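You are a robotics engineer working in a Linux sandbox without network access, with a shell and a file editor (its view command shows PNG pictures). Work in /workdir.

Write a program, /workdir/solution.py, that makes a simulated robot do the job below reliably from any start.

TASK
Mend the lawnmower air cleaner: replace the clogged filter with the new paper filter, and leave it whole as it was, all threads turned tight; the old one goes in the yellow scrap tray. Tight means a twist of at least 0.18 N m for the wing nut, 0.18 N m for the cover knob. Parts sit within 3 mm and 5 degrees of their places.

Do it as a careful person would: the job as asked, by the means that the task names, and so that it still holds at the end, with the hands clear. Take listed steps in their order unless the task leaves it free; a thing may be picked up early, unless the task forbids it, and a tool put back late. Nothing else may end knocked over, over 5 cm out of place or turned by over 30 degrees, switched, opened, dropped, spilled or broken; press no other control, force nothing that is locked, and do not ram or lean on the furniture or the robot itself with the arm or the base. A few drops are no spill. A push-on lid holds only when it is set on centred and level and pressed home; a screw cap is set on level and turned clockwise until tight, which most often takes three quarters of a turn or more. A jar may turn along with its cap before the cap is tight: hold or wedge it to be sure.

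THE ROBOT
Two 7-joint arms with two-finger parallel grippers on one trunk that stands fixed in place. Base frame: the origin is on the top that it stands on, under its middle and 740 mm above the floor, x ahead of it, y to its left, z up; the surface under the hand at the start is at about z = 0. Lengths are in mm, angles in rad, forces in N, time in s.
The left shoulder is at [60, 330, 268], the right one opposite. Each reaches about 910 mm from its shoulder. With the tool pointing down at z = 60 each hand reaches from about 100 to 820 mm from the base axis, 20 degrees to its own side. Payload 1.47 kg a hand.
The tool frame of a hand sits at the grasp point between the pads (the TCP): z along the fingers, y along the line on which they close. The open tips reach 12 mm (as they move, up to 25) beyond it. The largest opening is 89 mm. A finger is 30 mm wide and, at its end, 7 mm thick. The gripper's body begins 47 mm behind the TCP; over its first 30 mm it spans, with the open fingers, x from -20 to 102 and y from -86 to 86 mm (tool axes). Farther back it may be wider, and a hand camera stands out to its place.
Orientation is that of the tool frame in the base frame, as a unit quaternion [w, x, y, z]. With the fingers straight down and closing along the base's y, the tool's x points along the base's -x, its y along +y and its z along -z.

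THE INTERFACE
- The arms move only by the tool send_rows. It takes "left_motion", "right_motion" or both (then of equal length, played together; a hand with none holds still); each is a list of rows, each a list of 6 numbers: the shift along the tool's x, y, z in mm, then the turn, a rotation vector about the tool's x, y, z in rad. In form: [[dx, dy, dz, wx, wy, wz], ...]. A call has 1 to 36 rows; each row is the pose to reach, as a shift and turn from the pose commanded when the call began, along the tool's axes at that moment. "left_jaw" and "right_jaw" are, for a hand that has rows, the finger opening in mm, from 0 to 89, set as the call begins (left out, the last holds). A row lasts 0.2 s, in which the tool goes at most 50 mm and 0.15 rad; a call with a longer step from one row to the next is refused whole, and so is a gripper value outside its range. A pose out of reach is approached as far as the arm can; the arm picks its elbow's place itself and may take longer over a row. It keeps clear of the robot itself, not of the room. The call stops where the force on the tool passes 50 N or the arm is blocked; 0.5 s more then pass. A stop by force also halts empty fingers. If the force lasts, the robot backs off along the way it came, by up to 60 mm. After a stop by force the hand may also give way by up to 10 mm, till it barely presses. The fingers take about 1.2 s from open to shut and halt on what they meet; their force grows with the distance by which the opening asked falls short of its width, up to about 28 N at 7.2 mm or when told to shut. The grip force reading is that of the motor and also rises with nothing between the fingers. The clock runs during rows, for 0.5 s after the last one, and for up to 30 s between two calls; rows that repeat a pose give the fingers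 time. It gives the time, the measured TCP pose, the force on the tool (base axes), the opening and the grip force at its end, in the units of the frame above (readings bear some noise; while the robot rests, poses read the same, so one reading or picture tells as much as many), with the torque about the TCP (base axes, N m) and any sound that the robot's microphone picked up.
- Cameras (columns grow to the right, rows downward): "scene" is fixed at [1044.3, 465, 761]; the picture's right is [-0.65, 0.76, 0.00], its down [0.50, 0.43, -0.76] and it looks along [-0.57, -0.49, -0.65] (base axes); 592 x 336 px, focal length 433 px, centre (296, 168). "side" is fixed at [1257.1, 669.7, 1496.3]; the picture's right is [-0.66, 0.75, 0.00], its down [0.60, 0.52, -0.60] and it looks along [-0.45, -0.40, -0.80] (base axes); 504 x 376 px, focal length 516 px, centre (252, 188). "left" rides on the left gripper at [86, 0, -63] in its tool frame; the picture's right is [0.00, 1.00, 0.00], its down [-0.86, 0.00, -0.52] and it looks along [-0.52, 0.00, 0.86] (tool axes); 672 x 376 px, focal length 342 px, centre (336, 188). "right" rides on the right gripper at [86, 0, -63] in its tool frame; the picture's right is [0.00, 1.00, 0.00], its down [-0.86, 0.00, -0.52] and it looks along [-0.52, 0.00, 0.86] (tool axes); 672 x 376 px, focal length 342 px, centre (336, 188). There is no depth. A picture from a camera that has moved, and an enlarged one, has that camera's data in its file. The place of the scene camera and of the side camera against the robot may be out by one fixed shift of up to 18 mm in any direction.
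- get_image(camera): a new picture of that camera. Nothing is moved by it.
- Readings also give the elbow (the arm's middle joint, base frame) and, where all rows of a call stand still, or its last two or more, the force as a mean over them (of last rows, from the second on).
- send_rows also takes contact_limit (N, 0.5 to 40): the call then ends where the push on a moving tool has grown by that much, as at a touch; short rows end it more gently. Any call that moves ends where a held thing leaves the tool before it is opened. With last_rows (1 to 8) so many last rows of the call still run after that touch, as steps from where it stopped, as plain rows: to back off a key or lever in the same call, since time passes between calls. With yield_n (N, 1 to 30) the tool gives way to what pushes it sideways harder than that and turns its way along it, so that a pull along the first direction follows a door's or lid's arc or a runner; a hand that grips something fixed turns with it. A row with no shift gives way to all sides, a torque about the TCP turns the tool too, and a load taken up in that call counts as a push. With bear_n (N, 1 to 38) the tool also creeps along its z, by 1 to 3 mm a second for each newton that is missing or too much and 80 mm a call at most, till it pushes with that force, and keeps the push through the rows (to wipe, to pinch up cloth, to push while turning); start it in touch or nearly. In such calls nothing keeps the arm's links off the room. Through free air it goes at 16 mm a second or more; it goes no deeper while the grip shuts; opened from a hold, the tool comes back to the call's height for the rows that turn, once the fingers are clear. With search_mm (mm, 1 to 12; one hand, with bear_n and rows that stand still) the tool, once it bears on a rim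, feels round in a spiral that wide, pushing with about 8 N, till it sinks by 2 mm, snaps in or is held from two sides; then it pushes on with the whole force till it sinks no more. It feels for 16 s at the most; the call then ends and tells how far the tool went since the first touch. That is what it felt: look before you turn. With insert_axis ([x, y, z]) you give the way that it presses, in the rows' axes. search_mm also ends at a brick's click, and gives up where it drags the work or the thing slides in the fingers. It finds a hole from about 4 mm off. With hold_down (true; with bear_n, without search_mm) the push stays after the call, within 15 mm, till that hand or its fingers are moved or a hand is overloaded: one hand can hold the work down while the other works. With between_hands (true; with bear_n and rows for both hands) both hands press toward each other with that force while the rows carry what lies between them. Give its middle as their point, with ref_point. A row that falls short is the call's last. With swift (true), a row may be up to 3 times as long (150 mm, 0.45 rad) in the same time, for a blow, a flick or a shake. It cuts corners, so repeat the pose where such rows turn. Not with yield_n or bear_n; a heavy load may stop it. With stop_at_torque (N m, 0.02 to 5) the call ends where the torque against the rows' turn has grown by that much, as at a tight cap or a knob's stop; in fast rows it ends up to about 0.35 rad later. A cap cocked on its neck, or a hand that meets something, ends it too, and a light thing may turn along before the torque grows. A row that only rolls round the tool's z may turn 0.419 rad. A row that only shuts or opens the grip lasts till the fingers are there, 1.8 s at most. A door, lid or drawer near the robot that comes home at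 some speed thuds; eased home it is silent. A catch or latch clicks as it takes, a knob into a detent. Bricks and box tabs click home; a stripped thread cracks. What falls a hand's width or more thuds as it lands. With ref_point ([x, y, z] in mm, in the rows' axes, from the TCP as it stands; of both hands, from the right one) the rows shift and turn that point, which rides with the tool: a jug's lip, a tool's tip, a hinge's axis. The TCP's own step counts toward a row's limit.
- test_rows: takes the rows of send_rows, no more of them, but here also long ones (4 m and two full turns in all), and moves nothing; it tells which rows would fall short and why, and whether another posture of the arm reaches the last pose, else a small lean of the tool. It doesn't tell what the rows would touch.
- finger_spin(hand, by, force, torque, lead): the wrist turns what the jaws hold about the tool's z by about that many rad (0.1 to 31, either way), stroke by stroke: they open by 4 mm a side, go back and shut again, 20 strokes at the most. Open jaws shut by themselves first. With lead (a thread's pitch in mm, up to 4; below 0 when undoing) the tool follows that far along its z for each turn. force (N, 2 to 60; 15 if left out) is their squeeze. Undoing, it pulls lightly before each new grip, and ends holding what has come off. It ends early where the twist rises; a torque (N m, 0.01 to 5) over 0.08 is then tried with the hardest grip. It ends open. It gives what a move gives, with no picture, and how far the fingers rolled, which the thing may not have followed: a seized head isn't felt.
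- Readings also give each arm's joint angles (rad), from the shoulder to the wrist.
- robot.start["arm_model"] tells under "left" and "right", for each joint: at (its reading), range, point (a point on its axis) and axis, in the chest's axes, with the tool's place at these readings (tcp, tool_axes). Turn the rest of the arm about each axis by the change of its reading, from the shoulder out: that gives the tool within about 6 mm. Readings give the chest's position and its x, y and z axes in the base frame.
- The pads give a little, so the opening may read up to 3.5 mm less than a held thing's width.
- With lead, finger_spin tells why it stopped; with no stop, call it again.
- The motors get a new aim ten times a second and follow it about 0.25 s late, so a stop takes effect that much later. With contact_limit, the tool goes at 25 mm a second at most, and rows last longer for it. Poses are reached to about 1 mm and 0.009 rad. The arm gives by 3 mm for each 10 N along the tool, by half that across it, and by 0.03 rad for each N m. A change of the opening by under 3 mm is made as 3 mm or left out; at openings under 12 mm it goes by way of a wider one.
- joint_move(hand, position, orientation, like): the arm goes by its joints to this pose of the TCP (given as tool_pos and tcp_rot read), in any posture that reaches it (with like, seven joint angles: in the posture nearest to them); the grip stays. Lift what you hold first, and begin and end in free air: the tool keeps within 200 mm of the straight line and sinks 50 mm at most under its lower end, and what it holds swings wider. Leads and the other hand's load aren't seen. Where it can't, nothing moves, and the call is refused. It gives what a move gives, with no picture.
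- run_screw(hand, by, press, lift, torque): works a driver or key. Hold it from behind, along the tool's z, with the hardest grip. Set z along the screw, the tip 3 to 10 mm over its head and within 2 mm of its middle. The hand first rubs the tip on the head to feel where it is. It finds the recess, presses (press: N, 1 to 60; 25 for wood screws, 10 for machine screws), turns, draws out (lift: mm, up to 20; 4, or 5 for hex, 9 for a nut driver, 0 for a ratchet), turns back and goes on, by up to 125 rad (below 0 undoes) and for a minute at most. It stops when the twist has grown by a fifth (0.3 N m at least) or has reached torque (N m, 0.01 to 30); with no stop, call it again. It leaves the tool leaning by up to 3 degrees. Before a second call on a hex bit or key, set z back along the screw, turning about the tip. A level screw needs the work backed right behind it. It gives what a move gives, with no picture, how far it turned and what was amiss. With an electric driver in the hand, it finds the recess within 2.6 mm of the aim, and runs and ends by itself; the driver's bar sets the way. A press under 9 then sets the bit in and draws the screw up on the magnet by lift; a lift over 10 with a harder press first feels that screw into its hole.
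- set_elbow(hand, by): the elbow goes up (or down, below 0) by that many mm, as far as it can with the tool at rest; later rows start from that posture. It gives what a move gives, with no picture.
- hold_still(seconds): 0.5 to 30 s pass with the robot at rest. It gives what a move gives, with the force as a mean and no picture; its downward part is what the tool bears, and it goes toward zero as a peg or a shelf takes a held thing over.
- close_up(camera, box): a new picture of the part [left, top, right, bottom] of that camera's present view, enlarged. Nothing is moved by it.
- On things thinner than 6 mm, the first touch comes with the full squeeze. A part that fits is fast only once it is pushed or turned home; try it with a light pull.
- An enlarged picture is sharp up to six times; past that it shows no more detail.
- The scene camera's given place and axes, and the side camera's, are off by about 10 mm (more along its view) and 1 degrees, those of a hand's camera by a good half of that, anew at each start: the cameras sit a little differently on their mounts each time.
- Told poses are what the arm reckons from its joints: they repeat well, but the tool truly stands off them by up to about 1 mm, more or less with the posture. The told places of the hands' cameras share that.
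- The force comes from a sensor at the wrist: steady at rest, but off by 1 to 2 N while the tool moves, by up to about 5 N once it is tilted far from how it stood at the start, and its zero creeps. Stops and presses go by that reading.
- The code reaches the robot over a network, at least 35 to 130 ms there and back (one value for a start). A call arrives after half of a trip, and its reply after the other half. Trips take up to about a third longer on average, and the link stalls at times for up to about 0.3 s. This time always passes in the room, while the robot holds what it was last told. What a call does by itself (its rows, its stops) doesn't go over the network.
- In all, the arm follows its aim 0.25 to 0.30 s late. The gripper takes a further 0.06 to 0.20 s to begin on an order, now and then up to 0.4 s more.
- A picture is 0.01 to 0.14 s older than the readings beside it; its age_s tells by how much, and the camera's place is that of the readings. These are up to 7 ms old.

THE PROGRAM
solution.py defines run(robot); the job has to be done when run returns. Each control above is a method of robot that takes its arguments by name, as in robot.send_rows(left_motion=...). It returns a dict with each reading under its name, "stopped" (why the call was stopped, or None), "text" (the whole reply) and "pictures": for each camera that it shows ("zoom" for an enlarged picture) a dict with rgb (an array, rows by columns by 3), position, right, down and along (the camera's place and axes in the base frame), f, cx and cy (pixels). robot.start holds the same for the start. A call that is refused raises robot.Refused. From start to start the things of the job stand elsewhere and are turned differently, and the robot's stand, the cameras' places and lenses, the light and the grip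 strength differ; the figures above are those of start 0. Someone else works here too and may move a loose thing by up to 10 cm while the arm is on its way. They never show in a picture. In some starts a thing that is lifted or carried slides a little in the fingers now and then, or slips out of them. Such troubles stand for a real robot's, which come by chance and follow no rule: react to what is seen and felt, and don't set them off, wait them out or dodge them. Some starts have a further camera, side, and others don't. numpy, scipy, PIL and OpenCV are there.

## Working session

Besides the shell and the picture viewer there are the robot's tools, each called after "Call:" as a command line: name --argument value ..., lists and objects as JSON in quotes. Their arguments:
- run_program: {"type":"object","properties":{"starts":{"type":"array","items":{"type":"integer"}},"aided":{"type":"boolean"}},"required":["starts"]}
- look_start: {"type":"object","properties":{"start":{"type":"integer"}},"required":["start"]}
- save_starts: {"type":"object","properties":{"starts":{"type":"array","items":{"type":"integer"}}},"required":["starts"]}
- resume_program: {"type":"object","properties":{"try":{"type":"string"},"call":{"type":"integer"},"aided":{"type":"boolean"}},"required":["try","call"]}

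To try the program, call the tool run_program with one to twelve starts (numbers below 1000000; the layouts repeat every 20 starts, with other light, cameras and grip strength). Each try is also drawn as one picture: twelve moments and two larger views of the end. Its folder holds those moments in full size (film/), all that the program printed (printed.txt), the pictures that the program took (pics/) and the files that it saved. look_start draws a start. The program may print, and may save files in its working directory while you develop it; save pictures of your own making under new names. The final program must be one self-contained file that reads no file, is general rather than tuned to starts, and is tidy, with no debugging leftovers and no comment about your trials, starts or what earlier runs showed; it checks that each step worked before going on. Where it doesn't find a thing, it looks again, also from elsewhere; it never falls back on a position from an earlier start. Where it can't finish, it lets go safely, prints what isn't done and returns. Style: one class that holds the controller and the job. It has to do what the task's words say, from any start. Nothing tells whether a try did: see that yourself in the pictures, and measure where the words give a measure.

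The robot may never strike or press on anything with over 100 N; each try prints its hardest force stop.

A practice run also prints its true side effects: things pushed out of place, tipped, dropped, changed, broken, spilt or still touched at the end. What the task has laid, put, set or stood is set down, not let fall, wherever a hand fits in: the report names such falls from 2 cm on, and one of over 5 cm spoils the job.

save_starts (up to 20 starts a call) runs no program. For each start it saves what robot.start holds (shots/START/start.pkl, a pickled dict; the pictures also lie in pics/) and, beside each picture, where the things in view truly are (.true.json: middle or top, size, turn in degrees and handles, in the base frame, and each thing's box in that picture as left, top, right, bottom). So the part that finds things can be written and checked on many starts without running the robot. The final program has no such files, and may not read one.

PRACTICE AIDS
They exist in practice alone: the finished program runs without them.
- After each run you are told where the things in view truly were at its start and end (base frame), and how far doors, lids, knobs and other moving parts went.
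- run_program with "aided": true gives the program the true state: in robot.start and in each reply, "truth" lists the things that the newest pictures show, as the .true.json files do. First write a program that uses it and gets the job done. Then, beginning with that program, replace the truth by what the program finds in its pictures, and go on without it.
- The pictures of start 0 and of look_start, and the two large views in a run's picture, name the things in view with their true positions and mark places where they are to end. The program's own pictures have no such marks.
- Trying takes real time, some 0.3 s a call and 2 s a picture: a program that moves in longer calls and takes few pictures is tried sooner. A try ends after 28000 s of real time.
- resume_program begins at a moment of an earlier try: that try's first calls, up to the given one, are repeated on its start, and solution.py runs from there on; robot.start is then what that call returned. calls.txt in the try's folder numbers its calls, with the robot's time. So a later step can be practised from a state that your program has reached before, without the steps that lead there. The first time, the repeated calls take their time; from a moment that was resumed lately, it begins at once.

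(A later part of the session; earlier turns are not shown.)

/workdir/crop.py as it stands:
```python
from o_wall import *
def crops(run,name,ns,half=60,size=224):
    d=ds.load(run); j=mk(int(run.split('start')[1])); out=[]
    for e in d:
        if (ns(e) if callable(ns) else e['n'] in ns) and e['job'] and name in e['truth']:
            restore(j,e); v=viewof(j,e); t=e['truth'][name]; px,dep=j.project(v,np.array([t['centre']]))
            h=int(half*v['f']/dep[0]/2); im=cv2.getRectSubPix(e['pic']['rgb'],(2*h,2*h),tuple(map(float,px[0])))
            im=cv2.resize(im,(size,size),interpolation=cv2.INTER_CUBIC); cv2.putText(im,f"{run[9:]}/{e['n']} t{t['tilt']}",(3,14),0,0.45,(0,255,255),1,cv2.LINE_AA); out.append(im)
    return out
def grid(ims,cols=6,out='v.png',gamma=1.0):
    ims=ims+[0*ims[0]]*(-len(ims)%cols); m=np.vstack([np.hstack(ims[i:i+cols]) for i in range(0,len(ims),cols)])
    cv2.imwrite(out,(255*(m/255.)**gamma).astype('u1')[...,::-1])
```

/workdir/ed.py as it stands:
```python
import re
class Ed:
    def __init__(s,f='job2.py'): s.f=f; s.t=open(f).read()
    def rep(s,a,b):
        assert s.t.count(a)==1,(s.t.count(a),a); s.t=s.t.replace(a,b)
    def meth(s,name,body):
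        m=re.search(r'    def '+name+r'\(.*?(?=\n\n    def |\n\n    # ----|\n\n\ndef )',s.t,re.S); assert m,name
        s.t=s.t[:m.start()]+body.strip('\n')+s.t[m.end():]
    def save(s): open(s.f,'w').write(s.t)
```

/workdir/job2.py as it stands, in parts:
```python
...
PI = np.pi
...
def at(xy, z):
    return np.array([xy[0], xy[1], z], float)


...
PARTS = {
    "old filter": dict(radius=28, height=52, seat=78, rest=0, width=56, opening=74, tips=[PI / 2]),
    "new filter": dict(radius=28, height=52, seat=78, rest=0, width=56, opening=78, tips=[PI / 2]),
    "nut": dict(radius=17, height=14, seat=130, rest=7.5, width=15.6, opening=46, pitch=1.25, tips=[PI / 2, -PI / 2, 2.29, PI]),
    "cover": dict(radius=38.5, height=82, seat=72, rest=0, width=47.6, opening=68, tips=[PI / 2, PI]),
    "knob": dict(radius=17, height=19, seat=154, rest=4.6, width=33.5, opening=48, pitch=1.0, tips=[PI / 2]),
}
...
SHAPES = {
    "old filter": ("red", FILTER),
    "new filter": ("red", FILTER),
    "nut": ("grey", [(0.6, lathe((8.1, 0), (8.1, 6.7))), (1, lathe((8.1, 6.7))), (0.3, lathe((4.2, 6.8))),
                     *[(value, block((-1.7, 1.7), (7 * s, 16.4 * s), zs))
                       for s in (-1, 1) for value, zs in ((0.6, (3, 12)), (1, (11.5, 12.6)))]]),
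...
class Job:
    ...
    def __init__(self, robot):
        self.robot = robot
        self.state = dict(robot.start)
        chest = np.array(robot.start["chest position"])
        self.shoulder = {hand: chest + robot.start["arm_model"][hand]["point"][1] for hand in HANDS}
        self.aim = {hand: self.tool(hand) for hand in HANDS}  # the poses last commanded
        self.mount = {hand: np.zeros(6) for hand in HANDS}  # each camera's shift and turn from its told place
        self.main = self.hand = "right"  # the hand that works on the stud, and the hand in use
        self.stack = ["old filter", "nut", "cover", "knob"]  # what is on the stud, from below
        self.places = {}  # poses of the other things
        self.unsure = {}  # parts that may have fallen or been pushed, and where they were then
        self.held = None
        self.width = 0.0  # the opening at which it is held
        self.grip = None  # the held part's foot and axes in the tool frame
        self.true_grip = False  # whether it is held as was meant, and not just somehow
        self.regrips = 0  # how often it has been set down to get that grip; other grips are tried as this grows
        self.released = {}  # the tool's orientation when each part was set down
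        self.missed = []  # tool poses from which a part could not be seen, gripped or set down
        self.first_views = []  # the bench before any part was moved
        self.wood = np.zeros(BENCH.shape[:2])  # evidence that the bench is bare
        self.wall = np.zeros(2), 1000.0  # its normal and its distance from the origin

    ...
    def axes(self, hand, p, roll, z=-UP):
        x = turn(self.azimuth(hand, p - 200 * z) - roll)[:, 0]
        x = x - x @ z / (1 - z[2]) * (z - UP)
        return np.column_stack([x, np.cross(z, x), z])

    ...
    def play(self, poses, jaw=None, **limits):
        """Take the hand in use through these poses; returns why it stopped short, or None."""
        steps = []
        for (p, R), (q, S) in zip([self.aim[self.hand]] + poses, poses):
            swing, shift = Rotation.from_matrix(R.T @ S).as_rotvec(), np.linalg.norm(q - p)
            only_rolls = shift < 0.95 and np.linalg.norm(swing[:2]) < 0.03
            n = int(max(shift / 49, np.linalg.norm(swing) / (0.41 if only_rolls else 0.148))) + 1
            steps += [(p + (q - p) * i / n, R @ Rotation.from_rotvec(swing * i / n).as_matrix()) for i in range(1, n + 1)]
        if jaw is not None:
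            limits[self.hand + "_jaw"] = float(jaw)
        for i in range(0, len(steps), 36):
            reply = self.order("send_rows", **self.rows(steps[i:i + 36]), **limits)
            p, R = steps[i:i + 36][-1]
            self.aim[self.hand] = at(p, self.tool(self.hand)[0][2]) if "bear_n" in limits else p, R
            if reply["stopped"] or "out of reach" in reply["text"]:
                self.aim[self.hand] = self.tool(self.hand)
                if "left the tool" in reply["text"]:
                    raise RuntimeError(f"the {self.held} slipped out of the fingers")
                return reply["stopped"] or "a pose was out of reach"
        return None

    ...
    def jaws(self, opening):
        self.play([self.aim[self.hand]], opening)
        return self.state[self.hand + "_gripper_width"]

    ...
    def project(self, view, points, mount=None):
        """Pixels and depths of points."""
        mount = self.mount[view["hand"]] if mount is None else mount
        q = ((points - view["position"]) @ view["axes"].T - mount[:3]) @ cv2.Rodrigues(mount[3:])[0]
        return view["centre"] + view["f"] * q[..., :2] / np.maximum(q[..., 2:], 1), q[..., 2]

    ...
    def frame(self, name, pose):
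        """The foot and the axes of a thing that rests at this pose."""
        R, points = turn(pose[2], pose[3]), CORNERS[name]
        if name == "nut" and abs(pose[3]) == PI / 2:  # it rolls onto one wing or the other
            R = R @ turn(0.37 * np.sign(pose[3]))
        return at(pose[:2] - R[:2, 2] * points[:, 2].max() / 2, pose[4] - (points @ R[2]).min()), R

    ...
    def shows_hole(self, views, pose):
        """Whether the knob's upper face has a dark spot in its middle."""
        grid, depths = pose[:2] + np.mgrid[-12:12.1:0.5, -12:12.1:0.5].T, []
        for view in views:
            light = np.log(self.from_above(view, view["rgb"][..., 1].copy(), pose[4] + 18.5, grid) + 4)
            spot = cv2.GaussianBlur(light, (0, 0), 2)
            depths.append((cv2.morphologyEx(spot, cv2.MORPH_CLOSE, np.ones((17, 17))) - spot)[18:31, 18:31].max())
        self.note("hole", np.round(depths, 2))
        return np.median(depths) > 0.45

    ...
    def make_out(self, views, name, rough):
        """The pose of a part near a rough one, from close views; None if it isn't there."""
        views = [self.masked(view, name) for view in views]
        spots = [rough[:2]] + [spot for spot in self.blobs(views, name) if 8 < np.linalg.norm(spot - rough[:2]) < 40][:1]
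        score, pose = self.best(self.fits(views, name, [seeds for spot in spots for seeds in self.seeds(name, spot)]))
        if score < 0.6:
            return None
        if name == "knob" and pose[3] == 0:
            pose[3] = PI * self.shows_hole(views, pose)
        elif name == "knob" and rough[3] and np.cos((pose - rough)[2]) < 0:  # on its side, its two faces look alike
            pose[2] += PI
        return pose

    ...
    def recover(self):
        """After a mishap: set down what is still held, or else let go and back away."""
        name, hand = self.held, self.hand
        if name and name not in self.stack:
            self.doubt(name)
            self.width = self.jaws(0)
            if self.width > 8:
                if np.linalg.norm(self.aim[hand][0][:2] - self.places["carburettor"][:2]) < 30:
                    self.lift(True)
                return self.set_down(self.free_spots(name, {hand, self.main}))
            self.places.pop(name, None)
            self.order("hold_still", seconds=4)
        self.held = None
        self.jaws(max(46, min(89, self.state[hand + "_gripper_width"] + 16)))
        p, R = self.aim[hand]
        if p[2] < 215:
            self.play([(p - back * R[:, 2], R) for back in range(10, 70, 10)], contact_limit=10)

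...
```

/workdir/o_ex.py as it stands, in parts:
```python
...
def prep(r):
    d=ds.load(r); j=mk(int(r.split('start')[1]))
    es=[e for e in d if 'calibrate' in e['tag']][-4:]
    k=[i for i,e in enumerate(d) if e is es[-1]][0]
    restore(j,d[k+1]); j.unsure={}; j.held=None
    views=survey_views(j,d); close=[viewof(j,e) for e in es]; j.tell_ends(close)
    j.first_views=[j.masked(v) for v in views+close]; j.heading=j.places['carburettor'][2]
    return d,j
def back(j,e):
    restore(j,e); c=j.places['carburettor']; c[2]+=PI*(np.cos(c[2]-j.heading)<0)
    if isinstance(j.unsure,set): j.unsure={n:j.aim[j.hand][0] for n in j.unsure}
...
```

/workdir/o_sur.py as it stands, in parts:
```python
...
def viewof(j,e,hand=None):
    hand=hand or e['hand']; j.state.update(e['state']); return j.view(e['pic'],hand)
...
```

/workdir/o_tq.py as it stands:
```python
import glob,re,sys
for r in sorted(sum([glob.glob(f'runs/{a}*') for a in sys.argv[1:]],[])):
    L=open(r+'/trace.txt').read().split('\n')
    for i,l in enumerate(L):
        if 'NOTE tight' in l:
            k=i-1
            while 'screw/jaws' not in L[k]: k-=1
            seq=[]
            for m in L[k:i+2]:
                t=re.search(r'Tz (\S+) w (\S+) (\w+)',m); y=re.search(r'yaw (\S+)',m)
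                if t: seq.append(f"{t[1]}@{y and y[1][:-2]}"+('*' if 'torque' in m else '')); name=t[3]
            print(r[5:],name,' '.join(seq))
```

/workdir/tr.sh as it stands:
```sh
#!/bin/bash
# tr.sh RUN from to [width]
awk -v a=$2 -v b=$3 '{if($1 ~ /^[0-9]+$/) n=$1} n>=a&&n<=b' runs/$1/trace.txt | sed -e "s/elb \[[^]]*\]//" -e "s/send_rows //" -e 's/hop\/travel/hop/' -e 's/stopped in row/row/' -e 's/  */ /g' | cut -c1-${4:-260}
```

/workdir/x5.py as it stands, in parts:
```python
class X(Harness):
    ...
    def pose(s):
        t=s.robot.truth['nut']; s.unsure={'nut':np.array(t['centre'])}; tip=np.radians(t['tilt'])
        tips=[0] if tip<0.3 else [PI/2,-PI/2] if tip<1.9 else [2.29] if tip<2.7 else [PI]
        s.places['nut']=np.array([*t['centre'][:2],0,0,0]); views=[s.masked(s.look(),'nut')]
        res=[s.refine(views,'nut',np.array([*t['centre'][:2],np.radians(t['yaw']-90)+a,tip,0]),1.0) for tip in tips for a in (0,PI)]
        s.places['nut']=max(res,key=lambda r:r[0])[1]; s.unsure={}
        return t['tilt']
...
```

View /workdir/v.png

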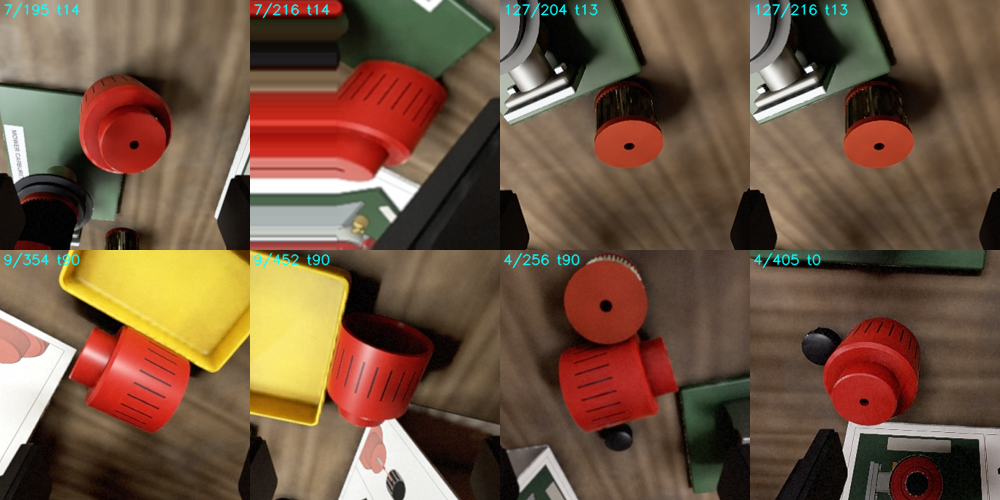

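```bash
cd /workdir && cat > p15.py <<'E'
from ed import Ed
e=Ed()
e.rep('opening=74, tips=[PI / 2])','opening=74, tips=[0.22, PI / 2])')
e.rep('opening=78, tips=[PI / 2])','opening=78, tips=[0.22, PI / 2])')
e.rep('opening=68, tips=[PI / 2, PI])','opening=68, tips=[0.2, PI / 2, PI])')
e.rep('pitch=1.0, tips=[PI / 2])','pitch=1.0, tips=[0.42, PI / 2])')
e.rep('''        grid, depths = pose[:2] + np.mgrid[-12:12.1:0.5, -12:12.1:0.5].T, []
''','''        foot, axes = self.frame("knob", pose)
        face = foot + 18.5 * axes[:, 2]
        grid, depths = face[:2] + np.mgrid[-12:12.1:0.5, -12:12.1:0.5].T, []
''')
e.rep('pose[4] + 18.5, grid','face[2], grid')
e.rep('''        if score < 0.6:
            return None
        if name == "knob" and pose[3] == 0:
            pose[3] = PI * self.shows_hole(views, pose)
''','''        if score < (0.5 if SHAPES[name][0] == "red" else 0.6):
            return None
        if name == "knob" and pose[3] < 1:
            pose += self.shows_hole(views, pose) * np.array([0, 0, PI, PI - 2 * pose[3], 0])
''')
e.rep('''        self.jaws(max(46, min(89, self.state[hand + "_gripper_width"] + 16)))
''','''        if self.squeezing:
            self.jaws(max(46, min(89, self.state[hand + "_gripper_width"] + 16)))
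''')
e.rep('''            limits[self.hand + "_jaw"] = float(jaw)
''','''            limits[self.hand + "_jaw"], self.squeezing = float(jaw), jaw == 0
''')
e.rep('''        self.held = None
        self.width = 0.0''','''        self.squeezing = False
        self.held = None
        self.width = 0.0''')
e.save()
E
python p15.py; (python o_ex.py 033_start127 034_start12 034_start4 > a.txt 2>&1 &  python o_ex.py 031_start7 034_start9 034_start1 031_start4 > b.txt 2>&1; wait); cat a.txt b.txt | grep -v "off[0-9][0-9][0-9]" | cut -c1-150
```

```text
033_start127 87 3 cover off2 90 -36.0 -> 90 54 [ 1.1 -0.6] z0 1.16=0.60 0.28 t1.6 | 1.16=0.60 0.28 t1.6 2
033_start127 204 3 new filter off5 13 -30.0 -> 13 263 [ 1.1 -0.3] z0 1.40=0.66 0.37 t0.2 | 1.40=0.66 0.37 t0.2 2
034_start12 101 3 knob off3 180 88.0 -> 180 180 [-1.5 -1.2] z0 1.05=0.54 0.25 t3.1 | 0.82=0.45 0.19 t0.4 1
034_start12 135 3 knob off3 90 -132.0 -> 90 498 [-0.4 -2.5] z0 1.12=0.57 0.28 t1.6 | 1.06=0.57 0.24 t1.6 1
034_start12 165 3 knob off8 0 -122.0 -> 0 -0 [-1.1 -1.3] z0 1.33=0.58 0.37 t0.0 | 1.33=0.58 0.37 t0.0 1
034_start12 240 3 cover off10 11 33.0 -> 11 249 [-1.5 -0.8] z0 1.32=0.68 0.32 t0.2 | 1.32=0.68 0.32 t0.2 3
034_start12 315 3 cover off23 11 33.0 -> 11 246 [-3.1 -2.2] z0 0.73=0.44 0.15 t0.2 | 0.72=0.45 0.14 t0.2 3
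034_start12 343 3 cover off24 11 33.0 -> 11 265 [-2.9  2.4] z0 0.55=0.36 0.10 t0.2 | 0.55=0.34 0.11 t0.2 3
034_start12 415 3 cover off10 11 33.0 -> 11 241 [-0.3  0.3] z0 0.79=0.46 0.16 t0.2 | 0.79=0.46 0.16 t0.2 2
034_start12 441 3 cover off15 11 33.0 -> 11 247 [-1.7  0.1] z0 1.18=0.52 0.33 t0.2 | 1.18=0.51 0.33 t0.2 3
034_start12 489 3 cover off12 11 33.0 -> 11 233 [-1.5  3.1] z0 0.73=0.44 0.15 t0.2 | 0.72=0.43 0.15 t0.2 3
034_start12 525 3 cover off56 11 33.0 -> 11 244 [-1.6 -0.2] z0 0.75=0.43 0.16 t0.2 | 0.49=0.29 0.10 t0.0 2
034_start12 771 3 cover off2 0 137.0 -> 0 -0 [-1.8 -0.4] z0 1.33=0.67 0.33 t0.0 | 0.65=0.45 0.10 t0.2 2
034_start4 201 3 knob off2 154 28.0 -> 156 355 [-0.1  1.8] z0 1.08=0.47 0.30 t2.7 | 1.08=0.47 0.30 t0.4 1
034_start4 218 3 knob off2 155 29.0 -> 156 375 [-0.2  0.4] z0 1.06=0.47 0.30 t2.7 | 1.05=0.47 0.29 t0.4 1
034_start4 239 3 knob off7 180 96.0 -> 180 180 [0.7 0.2] z0 1.14=0.61 0.27 t3.1 | 0.75=0.41 0.17 t0.4 1
034_start4 261 3 knob off33 0 38.0 -> 0 -0 [-0.6  0.4] z0 1.29=0.57 0.36 t0.0 | 1.29=0.57 0.36 t0.0 2
034_start4 314 3 cover off1 0 -18.0 -> 0 0 [-0.7  0.6] z0 1.39=0.77 0.31 t0.0 | 0.68=0.48 0.10 t0.2 2
034_start4 353 3 cover off2 92 2.0 -> 90 90 [-0.5  0.4] z0 1.01=0.42 0.30 t1.6 | 1.01=0.42 0.29 t1.6 3
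034_start4 368 3 cover off4 90 0.0 -> 90 90 [-0.8  0.3] z0 1.13=0.46 0.33 t1.6 | 1.13=0.46 0.33 t1.6 3
034_start4 405 3 cover off54 0 -38.0 -> 11 319 [0.2 1.1] z0 0.65=0.47 0.09 t0.2 | 0.61=0.45 0.08 t0.2 2
034_start4 414 3 cover off1 0 -38.0 -> 0 0 [-0.5  0.8] z0 1.27=0.66 0.30 t0.0 | 1.27=0.66 0.30 t0.0 3
034_start4 585 3 nut off86 0 131.0 -> None 0.03=0.00 0.01 t2.3 | 0.03=0.00 0.01 t-1.6 4
034_start4 594 3 nut off1 0 131.0 -> 0 39 [-0.7  1.2] z0 0.88=0.37 0.26 t0.0 | 0.74=0.35 0.20 t1.6 4
031_start7 78 3 knob off3 180 -22.0 -> 180 180 [-0.1 -0.4] z0 1.13=0.60 0.27 t3.1 | 0.71=0.40 0.15 t0.4 1
031_start7 101 3 knob off5 90 150.0 -> 90 240 [1.2 1.2] z0 1.15=0.48 0.33 t1.6 | 1.14=0.48 0.33 t1.6 1
031_start7 124 3 knob off2 0 126.0 -> 0 -0 [-0.4 -0.2] z0 1.28=0.55 0.37 t0.0 | 0.72=0.41 0.16 t0.4 1
031_start7 195 3 cover off1 14 -155.0 -> 11 405 [1.1 0.2] z0 1.09=0.74 0.18 t0.2 | 1.08=0.73 0.17 t0.2 3
031_start7 307 3 cover off14 14 -155.0 -> 11 43 [0.9 0.8] z0 1.12=0.74 0.19 t0.2 | 1.12=0.74 0.19 t0.2 6
031_start7 638 3 cover off9 14 -155.0 -> 11 395 [0.  0.8] z0 1.09=0.74 0.18 t0.2 | 1.09=0.73 0.18 t0.2 5
034_start9 324 3 knob off2 180 55.0 -> 180 180 [0.3 2.1] z0 0.95=0.49 0.23 t3.1 | 0.62=0.37 0.13 t0.4 1
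034_start9 346 3 knob off9 180 -119.0 -> 180 180 [0.3 0.2] z0 1.00=0.51 0.24 t3.1 | 0.67=0.38 0.14 t0.4 1
034_start9 368 3 knob off4 90 -15.0 -> 90 256 [0.6 2. ] z0 1.15=0.50 0.32 t1.6 | 1.15=0.50 0.32 t1.6 1
034_start9 389 3 knob off9 0 66.0 -> 0 -0 [0.3 0.6] z0 1.15=0.49 0.33 t0.0 | 1.15=0.49 0.33 t0.0 2
034_start9 443 3 cover off0 0 147.0 -> 0 -0 [-0.7  0.3] z0 1.20=0.66 0.27 t0.0 | 0.65=0.49 0.08 t0.2 2
034_start9 482 3 cover off1 0 155.0 -> 0 -0 [-0.9 -0.1] z0 1.21=0.65 0.28 t0.0 | 1.21=0.65 0.28 t0.0 3
034_start9 575 3 nut off2 0 -98.0 -> 0 -8 [-0.3  0.5] z0 1.10=0.53 0.28 t0.0 | 0.89=0.38 0.26 t3.1 5
034_start9 638 3 nut off27 0 0.0 -> 0 90 [-0.3  0.4] z0 1.14=0.52 0.31 t0.0 | 0.83=0.37 0.23 t3.1 7
034_start1 131 3 knob off2 180 34.0 -> 180 180 [-0.8  1.8] z0 0.93=0.23 0.35 t3.1 | 0.92=0.23 0.34 t0.0 2
034_start1 153 3 knob off37 180 117.0 -> 180 180 [-0.6  0.3] z0 0.86=0.26 0.30 t3.1 | 0.51=0.19 0.16 t1.6 2
034_start1 176 3 knob off3 90 -31.0 -> 90 239 [-0.1  1.5] z0 0.98=0.28 0.35 t1.6 | 0.98=0.28 0.35 t1.6 2
034_start1 198 3 knob off4 0 16.0 -> 0 0 [-0.3  0.3] z0 1.20=0.29 0.45 t0.0 | 1.19=0.29 0.45 t0.0 2
034_start1 252 3 cover off2 0 -70.0 -> 0 0 [0.  1.9] z0 1.22=0.66 0.28 t0.0 | 0.62=0.45 0.08 t0.2 2
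034_start1 291 3 cover off25 90 20.0 -> 90 290 [-1.   0.7] z0 1.38=0.65 0.37 t1.6 | 1.38=0.65 0.37 t1.6 3
034_start1 313 3 cover off1 0 -82.0 -> 0 0 [-0.1  1.4] z0 1.29=0.67 0.31 t0.0 | 1.28=0.67 0.31 t0.0 3
034_start1 528 3 nut off4 131 125.0 -> 131 36 [0.1 2.3] z0 0.93=0.32 0.30 t2.3 | 0.76=0.37 0.20 t0.0 5
034_start1 549 3 nut off7 131 150.0 -> 131 60 [-0.6  1.1] z0 0.95=0.40 0.28 t2.3 | 0.88=0.46 0.21 t0.0 4
034_start1 570 3 nut off10 131 151.0 -> 131 58 [-0.   0.5] z0 0.99=0.41 0.29 t2.3 | 0.92=0.47 0.23 t0.0 5
034_start1 591 3 nut off9 131 149.0 -> 131 59 [-0.3  1.2] z0 0.95=0.40 0.28 t2.3 | 0.90=0.46 0.22 t0.0 4
034_start1 633 3 nut off10 131 148.0 -> 131 56 [0.1 0.8] z0 1.04=0.41 0.31 t2.3 | 0.90=0.46 0.22 t0.0 5
034_start1 654 3 nut off9 131 147.0 -> 131 58 [-0.1  1.1] z0 1.02=0.41 0.30 t2.3 | 0.89=0.46 0.21 t0.0 5
031_start4 78 3 knob off2 90 -85.0 -> 90 366 [-0.6  0.2] z0 1.07=0.48 0.30 t1.6 | 1.07=0.48 0.29 t1.6 1
031_start4 102 3 knob off17 180 171.0 -> 180 180 [0.8 0.9] z0 1.21=0.61 0.30 t3.1 | 1.21=0.61 0.30 t0.0 2
031_start4 125 3 knob off7 90 -18.0 -> 90 253 [0.2 2.1] z0 1.29=0.57 0.36 t1.6 | 1.29=0.57 0.36 t1.6 1
031_start4 147 3 knob off10 0 -14.0 -> 0 -0 [-0.6  0.6] z0 1.28=0.58 0.35 t0.0 | 1.28=0.58 0.35 t0.0 2
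031_start4 256 3 cover off3 90 94.0 -> 90 184 [-1.1  2.2] z0 0.78=0.40 0.19 t1.6 | 0.78=0.41 0.18 t1.6 3
031_start4 282 3 cover off7 0 85.0 -> 0 0 [-0.3  0.6] z0 1.41=0.74 0.34 t0.0 | 0.73=0.49 0.12 t0.2 2
031_start4 319 3 cover off1 0 80.0 -> 0 0 [-0.   0.6] z0 1.38=0.74 0.32 t0.0 | 0.68=0.51 0.09 t0.2 2
031_start4 422 3 nut off2 180 69.0 -> 180 159 [-0.1  0.8] z0 1.01=0.41 0.30 t3.1 | 0.91=0.46 0.23 t0.0 4
031_start4 446 3 nut off30 0 120.0 -> 0 30 [0.2 0.1] z0 1.29=0.52 0.38 t0.0 | 1.00=0.38 0.31 t3.1 6
031_start4 491 3 nut off2 131 97.0 -> None 0.59=0.18 0.21 t2.3 | 0.54=0.19 0.17 t1.6 5
```

```bash
cd /workdir && cat a.txt b.txt | grep "off[0-9][0-9][0-9]" | awk '{print $1,$2,$4,$5,$6,$8,$9,$10,$11,$12,$13,$14,$15}' | grep -v "cover" | cut -c1-120;  cat a.txt b.txt | grep "off[0-9][0-9][0-9]" | grep cover | grep -o " [0-9]\.[0-9][0-9]=" | sort | tail -3; cat > t_c.py <<'E'
from o_ex import *
ims=[]
for r,ns in (('034_start9',[608,612,616]),('034_start4',[520,524,528])):
    d,j=prep(r)
    for e in [e for e in d if 'look_around' in e['tag'] and ns[0]-3<=e['n']<=ns[-1]][-3:]:
        back(j,e); v=viewof(j,e); px,dep=j.project(v,np.array([at(j.places['nut'],7)])); h=int(150*v['f']/dep[0]/2)
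        ims.append(cv2.resize(cv2.getRectSubPix(e['pic']['rgb'],(2*h,2*h),tuple(map(float,px[0]))),(250,250)))
grid(ims,3,gamma=0.8)
E
python t_c.py
```

```text
034_start4 510 nut off263 0 -> None 0.38=0.04 0.17 t-1.6 | 0.35=0.06 0.15
034_start4 519 nut off285 0 -> None 0.40=0.06 0.17 t1.6 | 0.39=0.04 0.17
034_start4 528 nut off320 0 -> -90 317 [ 298.7 -104.2] z0 0.68=0.13
034_start4 549 nut off211 0 -> None 0.43=0.16 0.14 t2.3 | 0.40=0.07 0.16
034_start4 576 nut off163 0 -> None 0.16=0.00 0.08 t2.3 | 0.13=0.00 0.07
034_start9 616 nut off148 82 -> 180 6 [-46.4 134.7] z0 0.89=0.36 0.26
034_start1 82 knob off416 180 -> None 0.39=0.14 0.13 t1.6 | 0.39=0.12 0.13
034_start1 94 knob off350 180 -> None 0.40=0.15 0.13 t1.6 | 0.39=0.15 0.12
034_start1 103 knob off273 180 -> None 0.44=0.09 0.17 t1.6 | 0.43=0.09 0.17
034_start1 112 knob off483 180 -> None 0.36=0.12 0.12 t1.6 | 0.33=0.10 0.11
034_start1 122 knob off242 180 -> None -0.08=-0.08 0.00 t0.0 | -0.08=-0.08 0.00
031_start4 507 nut off227 131 -> None 0.41=0.10 0.15 t0.0 | 0.38=0.07 0.15
031_start4 522 nut off287 131 -> None 0.21=-0.23 0.22 t1.6 | 0.20=-0.23 0.21
031_start4 537 nut off255 131 -> None 0.18=0.02 0.08 t-1.6 | 0.17=-0.02 0.09
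031_start4 555 nut off259 131 -> None 0.19=-0.25 0.22 t3.1 | 0.14=-0.22 0.18
031_start4 576 nut off357 131 -> None 0.42=0.18 0.12 t-1.6 | 0.38=0.05 0.16
031_start4 625 nut off268 131 -> None 0.14=-0.24 0.19 t1.6 | 0.13=-0.25 0.19
031_start4 634 nut off272 131 -> None 0.17=-0.22 0.19 t2.3 | 0.16=-0.23 0.19
031_start4 709 nut off274 131 -> None 0.16=-0.24 0.20 t2.3 | 0.13=-0.19 0.16
031_start4 739 nut off285 131 -> None 0.19=-0.23 0.21 t1.6 | 0.16=-0.23 0.20
031_start4 763 nut off379 131 -> 131 177 [379.5 65.6] z0 0.63=0.34 0.14
 0.32=
 0.36=
 0.39=
```

View /workdir/v.png

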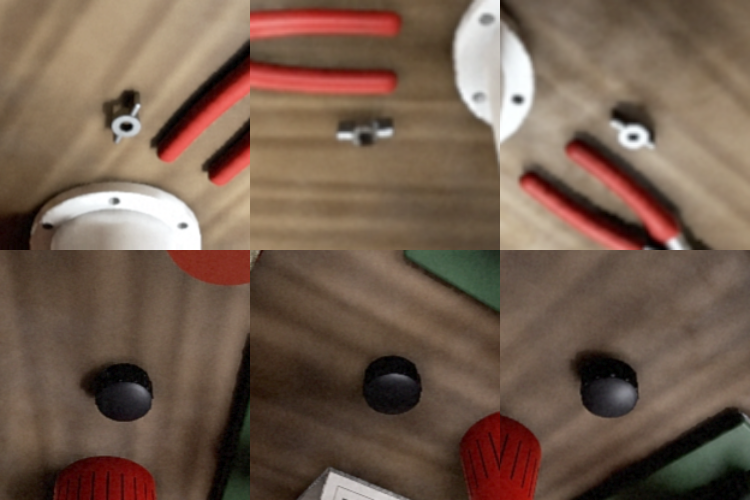

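```bash
cd /workdir && sed -i 's/if score < (0.5 if SHAPES\[name\]\[0\] == "red" else 0.6):/if score < 0.55:/' job2.py && cat runs/034_start9/printed.txt | tail -4; ./tr.sh 034_start9 596 625 200 | grep -v test_rows; cat > t_c.py <<'E'
from o_ex import *
d,j=prep('034_start9')
for e in d:
    if 590<e['n']<640: print(e['n'],'nut' in e['now'],e['truth']['nut']['centre'],e['truth']['nut']['tilt'],e['job']['places'].get('nut'))
E
python t_c.py
```

```text
nut: 82(!est 180 d142 call 616) 0 => tilt 0 [ 0. -0.] call 646
nut:  at call 771 toss/fetch Trouble: the nut could not be taken properly.
CRASH 801 KeyError('cap') [('pick', 1030), ('slide', 381), ('play', 271), ('order', 1371)]
main left calls 801 sim 1404.5 cpu 98
597 1083.8 l toss/hop [170.1 99.4 233.7] lean 1.42 q [ 0.9 1.4 -2.3] F [-2.6, -1.2, -0.8] Tz 0.31 w 16.0 nut in-hand [ 0. -0. 19.] tilt 82 yaw -129.0 
598 1085.6 l toss/jaws [170.3 99.4 233.6] lean 1.42 q [ 0.9 1.4 -2.3] F [-2.4, -0.9, -0.4] Tz 0.29 w 79.9 None ['heard: thud']
599 1089.1 hold_still l toss [170.2 99.4 233.6] lean 1.42 q [ 0.9 1.4 -2.3] F [-2.4, -0.9, -0.5] Tz 0.3 w 79.9 None 
600 1090.9 l toss/go_home [169.8 99.9 330.1] lean 1.42 q [ 0.9 1.4 -2. ] F [-2.5, -1.1, -0.6] Tz 0.3 w 79.9 None 
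601 1093.8 joint_move l toss/go_home [350.4 165.2 379.5] lean 0.0 q [ 0. 1.6 -0. ] F [-0.7, 0.3, -0.3] Tz 0.04 w 79.9 None 
602 1096.7 l toss/hop [170.1 100.5 240.1] lean 0.0 q [ 0.2 1.3 -0.2] F [-0.9, 0.1, -0.1] Tz 0.04 w 79.9 None 
STEP erect ('nut',)
603 get_image fetch/examine/examine/look taken
604 1099.2 l view_carburettor/look_at_stud/hop [236.4 -33. 228.3] lean 0.0 q [0.2 1.1 0.7] F [-0.9, 0.0, -0.2] Tz 0.04 w 79.9 None 
605 get_image on_stud/view_carburettor/look_at_stud/look taken
 NOTE carburettor 0.57 0.30 d[-0. 0.5] h261/-100.0 tip0.0 z0 | 0.57 0.30 d[0. 0.5] h261/-100.0 tip0.0 z0
606 1102.8 l view_carburettor/look_at_stud/hop [251.9 -25.4 228.8] lean 0.0 q [ 0.1 1.1 -0.9] F [-1.0, -0.3, -0.1] Tz 0.04 w 79.9 None 
607 get_image on_stud/view_carburettor/look_at_stud/look taken
 NOTE carburettor 0.52 0.31 d[-0.3 0.2] h261/-100.0 tip0.0 z0 | 0.51 0.29 d[-0.2 0.2] h263/-100.0 tip0.0 z0
 NOTE nut -1.00 0.13 d[ 87. -119.5] h-7/-129.0 tip0.0 z130
 NOTE nut 0.49 0.29 d[-48.1 139.9] h1/-129.0 tip0.0 z0 | 0.44 0.26 d[-46.2 135. ] h21/-129.0 tip3.1 z0 | 0.41 0.23 d[-41.5 138.2] h358/-129.0 tip1.6 z0 | 0.41 0.27 d[-44.7 135.3] h205/-129.0 tip2.3 z0
 NOTE nut 0.12 0.03 d[-308.8 109.1] h323/-129.0 tip1.6 z0 | 0.10 0.03 d[-309.3 108.9] h-34/-129.0 tip1.6 z0 | -0.11 0.03 d[-312.4 104.2] h180/-129.0 tip-1.6 z0 | -0.14 0.03 d[-312.4 104.3] h180/-129.0
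 NOTE nut 0.40 0.15 d[143.9 75.1] h1/-129.0 tip0.0 z0 | 0.39 0.15 d[143.5 78.4] h-7/-129.0 tip0.0 z4 | 0.38 0.22 d[147.8 76.3] h14/-129.0 tip2.3 z0 | 0.36 0.21 d[142.8 71.7] h0/-129.0 tip3.1 z4
 NOTE nut 0.41 0.15 d[146.3 107.5] h15/-129.0 tip0.0 z4 | 0.40 0.17 d[147.3 111.9] h-15/-129.0 tip0.0 z0 | 0.38 0.19 d[147. 108.8] h14/-129.0 tip3.1 z4 | 0.37 0.20 d[144.7 112.9] h-3/-129.0 tip3.1 z0
 NOTE nut -0.10 0.03 d[-310.7 49.2] h332/-129.0 tip1.6 z0 | 0.27 0.04 d[-310.6 35.5] h-28/-129.0 tip1.6 z0 | 0.09 0.03 d[-308.6 44.9] h194/-129.0 tip-1.6 z0 | 0.09 0.04 d[-308.6 45.1] h194/-129.0 tip-
609 1112.8 l examine/look_around/hop [152.9 152.2 119.1] lean 0.0 q [ 0.4 1.1 -0.3] F [-0.8, -0.2, 0.1] Tz 0.03 w 88.8 None 
610 get_image examine/examine/look_around/look taken
612 1118.0 l examine/look_around/hop [-110.9 223.1 269.7] lean 0.01 q [ 0.5 1.7 -1.2] F [-0.8, 0.0, 0.0] Tz 0.03 w 88.8 None 
613 get_image examine/examine/look_around/look taken
615 1124.9 l examine/look_around/hop [270.7 380.7 269.7] lean 0.0 q [0. 1.5 0.5] F [-0.7, 0.5, 0.6] Tz 0.02 w 88.8 None 
616 get_image examine/examine/look_around/look taken
 NOTE nut 0.37 0.21 d[-48.7 139.2] h120/-129.0 tip-1.6 z0 | 0.37 0.22 d[-47.9 134.6] h-4/-129.0 tip0.0 z0 | 0.37 0.22 d[-46.1 133.8] h27/-129.0 tip1.6 z0 | 0.36 0.26 d[-46.4 134.7] h6/-129.0 tip3.1 z0
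618 1135.1 l fetch/pick/hop [116.3 192.6 67. ] lean 0.55 q [ 0.2 1.1 -0.3] F [-0.8, 0.5, 0.3] Tz -0.02 w 36.0 None 
619 1135.9 l erect/fetch/pick/travel [117.9 192.4 67.2] lean 0.55 q [ 0.2 1.1 -0.3] F [-0.3, 0.1, -0.2] Tz 0.0 w 36.0 None 
620 1139.5 l erect/fetch/pick/slide [115.1 216.1 29.2] lean 0.55 q [ 0.1 0.9 -0.3] F [-0.6, 0.4, 0.2] Tz -0.03 w 36.0 None 
621 1140.9 l fetch/pick/shut/jaws [114.9 216. 29.4] lean 0.55 q [ 0.1 0.9 -0.3] F [-0.7, 0.3, 0.4] Tz -0.03 w 16.0 None 
 MOVED nut [161. 83. 231.] [115. 217. 7.]
622 1141.9 l fetch/pick/lift/slide [114.7 216. 39.3] lean 0.55 q [ 0.2 1. -0.3] F [-0.4, 0.1, -0.2] Tz -0.01 w 16.0 nut in-hand [11. -0. 20.] tilt 178 yaw 96.0 
625 1149.6 l fetch/set_down/hop [217.6 120.1 47.3] lean 0.95 q [-1.4 0.9 2.8] F [0.1, 0.5, -0.2] Tz -0.04 w 16.0 nut in-hand [11. 0. 20.] tilt 94 yaw -175.0 
591 True [240.0, 119.0, 7.0] 0 [239.71398885 119.39911413   2.12671623   0.           0.        ]
603 False [161.0, 83.0, 231.0] 82 None
605 False [161.0, 83.0, 231.0] 82 None
607 False [161.0, 83.0, 231.0] 82 None
610 False [161.0, 83.0, 231.0] 82 [1.12859023e+02 2.22874736e+02 1.80376034e-02 0.00000000e+00
 0.00000000e+00]
613 False [161.0, 83.0, 231.0] 82 [1.12859023e+02 2.22874736e+02 1.80376034e-02 0.00000000e+00
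 0.00000000e+00]
616 False [161.0, 83.0, 231.0] 82 [1.12859023e+02 2.22874736e+02 1.80376034e-02 0.00000000e+00
 0.00000000e+00]
632 True [213.0, 118.0, 7.0] 0 [ 2.40000000e+02  1.20000000e+02 -6.81978559e-05  1.57079633e+00
  0.00000000e+00]
635 True [213.0, 118.0, 7.0] 0 [ 2.40000000e+02  1.20000000e+02 -6.81978559e-05  1.57079633e+00
  0.00000000e+00]
638 True [213.0, 118.0, 7.0] 0 [ 2.40000000e+02  1.20000000e+02 -6.81978559e-05  1.57079633e+00
  0.00000000e+00]
```

```bash
cd /workdir && cp job2.py job2_i.py && cat job2.py dbg2.py > solution.py && python -c "import solution"
```

```text
(no output)
```

Call:
run_program --starts '[142,131]' --aided true

```text
start 142: the program ran to its end; ended at 645 s after 261 calls; force stops 0; side effects: none; picture: runs/037_start142/film.png
truly, at the start (base frame, mm): mower carburettor middle [151.0, 113.0, 84.0], turned -151.0 degrees; paper filter middle [235.0, -147.0, 26.0], turned 63.0 degrees; air filter cover middle [151.0, 113.0, 113.0], turned -151.0 degrees; cover knob middle [151.0, 113.0, 163.0], turned -151.0 degrees; yellow scrap tray top [301.0, -21.0, 4.0], turned -39.0 degrees; leaflet middle [537.0, -75.0, 133.0], turned -137.0 degrees; pliers middle [211.0, 355.0, 8.0], turned -137.0 degrees; yellow scrap tray middle [301.0, -21.0, 18.0], turned -39.0 degrees
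truly, at the end (base frame, mm): mower carburettor middle [152.0, 113.0, 84.0], turned -151.0 degrees; paper filter middle [151.0, 113.0, 104.0], turned 143.0 degrees; air filter cover middle [152.0, 113.0, 113.0], turned -151.0 degrees; cover knob middle [152.0, 113.0, 164.0], turned 47.0 degrees; clogged filter middle [302.0, -21.0, 30.0], turned 157.0 degrees; yellow scrap tray top [301.0, -21.0, 4.0], turned -39.0 degrees; yellow scrap tray middle [301.0, -21.0, 18.0], turned -39.0 degrees; leaflet middle [537.0, -75.0, 133.0], turned -137.0 degrees; pliers middle [211.0, 355.0, 8.0], turned -137.0 degrees
The new filter is fitted, both threads are tight and the old filter is in the tray.
main left calls 261 sim 645.4 cpu 19

start 131: the program ran to its end; ended at 629 s after 265 calls; force stops 0; side effects: none; picture: runs/037_start131/film.png
truly, at the start (base frame, mm): mower carburettor middle [153.0, -97.0, 84.0], turned -104.0 degrees; paper filter middle [283.0, -300.0, 26.0], turned 61.0 degrees; air filter cover middle [153.0, -97.0, 113.0], turned -104.0 degrees; cover knob middle [153.0, -97.0, 163.0], turned -104.0 degrees; yellow scrap tray top [258.0, 220.0, 4.0], turned -90.0 degrees; leaflet middle [485.0, 45.0, 133.0], turned -97.0 degrees
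truly, at the end (base frame, mm): mower carburettor middle [153.0, -97.0, 84.0], turned -105.0 degrees; paper filter middle [153.0, -96.0, 104.0], turned -153.0 degrees; air filter cover middle [153.0, -96.0, 113.0], turned -104.0 degrees; cover knob middle [153.0, -97.0, 164.0], turned 88.0 degrees; clogged filter middle [258.0, 221.0, 30.0], turned 173.0 degrees; yellow scrap tray top [258.0, 220.0, 4.0], turned -90.0 degrees; leaflet middle [485.0, 45.0, 133.0], turned -97.0 degrees; yellow scrap tray middle [258.0, 220.0, 18.0], turned -90.0 degrees
The new filter is fitted, both threads are tight and the old filter is in the tray.
main right calls 265 sim 629.5 cpu 19
```

```bash
cd /workdir && grep -h "NOTE tight\|NOTE rests" runs/037_*/trace.txt; python o_tq.py 037 | cut -c1-260
```

```text
   NOTE rests [-0.006672   -0.00240276  0.40162703]
   NOTE rests [ 0.00946915  0.03087688 -0.00024563]
   NOTE tight [0.31 0.39 0.35]
   NOTE rests [-1.43705235e-02  5.00908729e-05  2.98087024e-01]
   NOTE rests [-0.07417966 -0.86160268  0.29996643]
   NOTE tight [0.35 0.26 0.5 ]
   NOTE rests [-1.79118089  0.56405265 -0.4       ]
   NOTE rests [0.00726454 0.03664763 0.20203288]
   NOTE tight [0.28 0.35 0.43]
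   NOTE rests [ 0.00479367 -0.01339806  0.00074514]
   NOTE rests [ 0.03070422 -0.00419172  0.09789771]
   NOTE tight [0.33 0.37 0.45]
037_start131 nut 0.01@-22 -0.17@-172* 0.19@-173 0.2@-176 0.3@-178 0.38@179 0.34@176 0.0@176
037_start131 knob -0.03@-119 -0.06@104* 0.06@102 0.26@99 0.31@96 0.35@93 0.26@91 0.5@88 0.0@88
037_start142 nut 0.01@-153 -0.19@50* 0.26@50 0.24@47 0.3@45 0.37@42 0.45@40 0.01@39
037_start142 knob -0.02@-161 -0.27@54* 0.33@52 0.37@49 0.45@47 0.01@47
```

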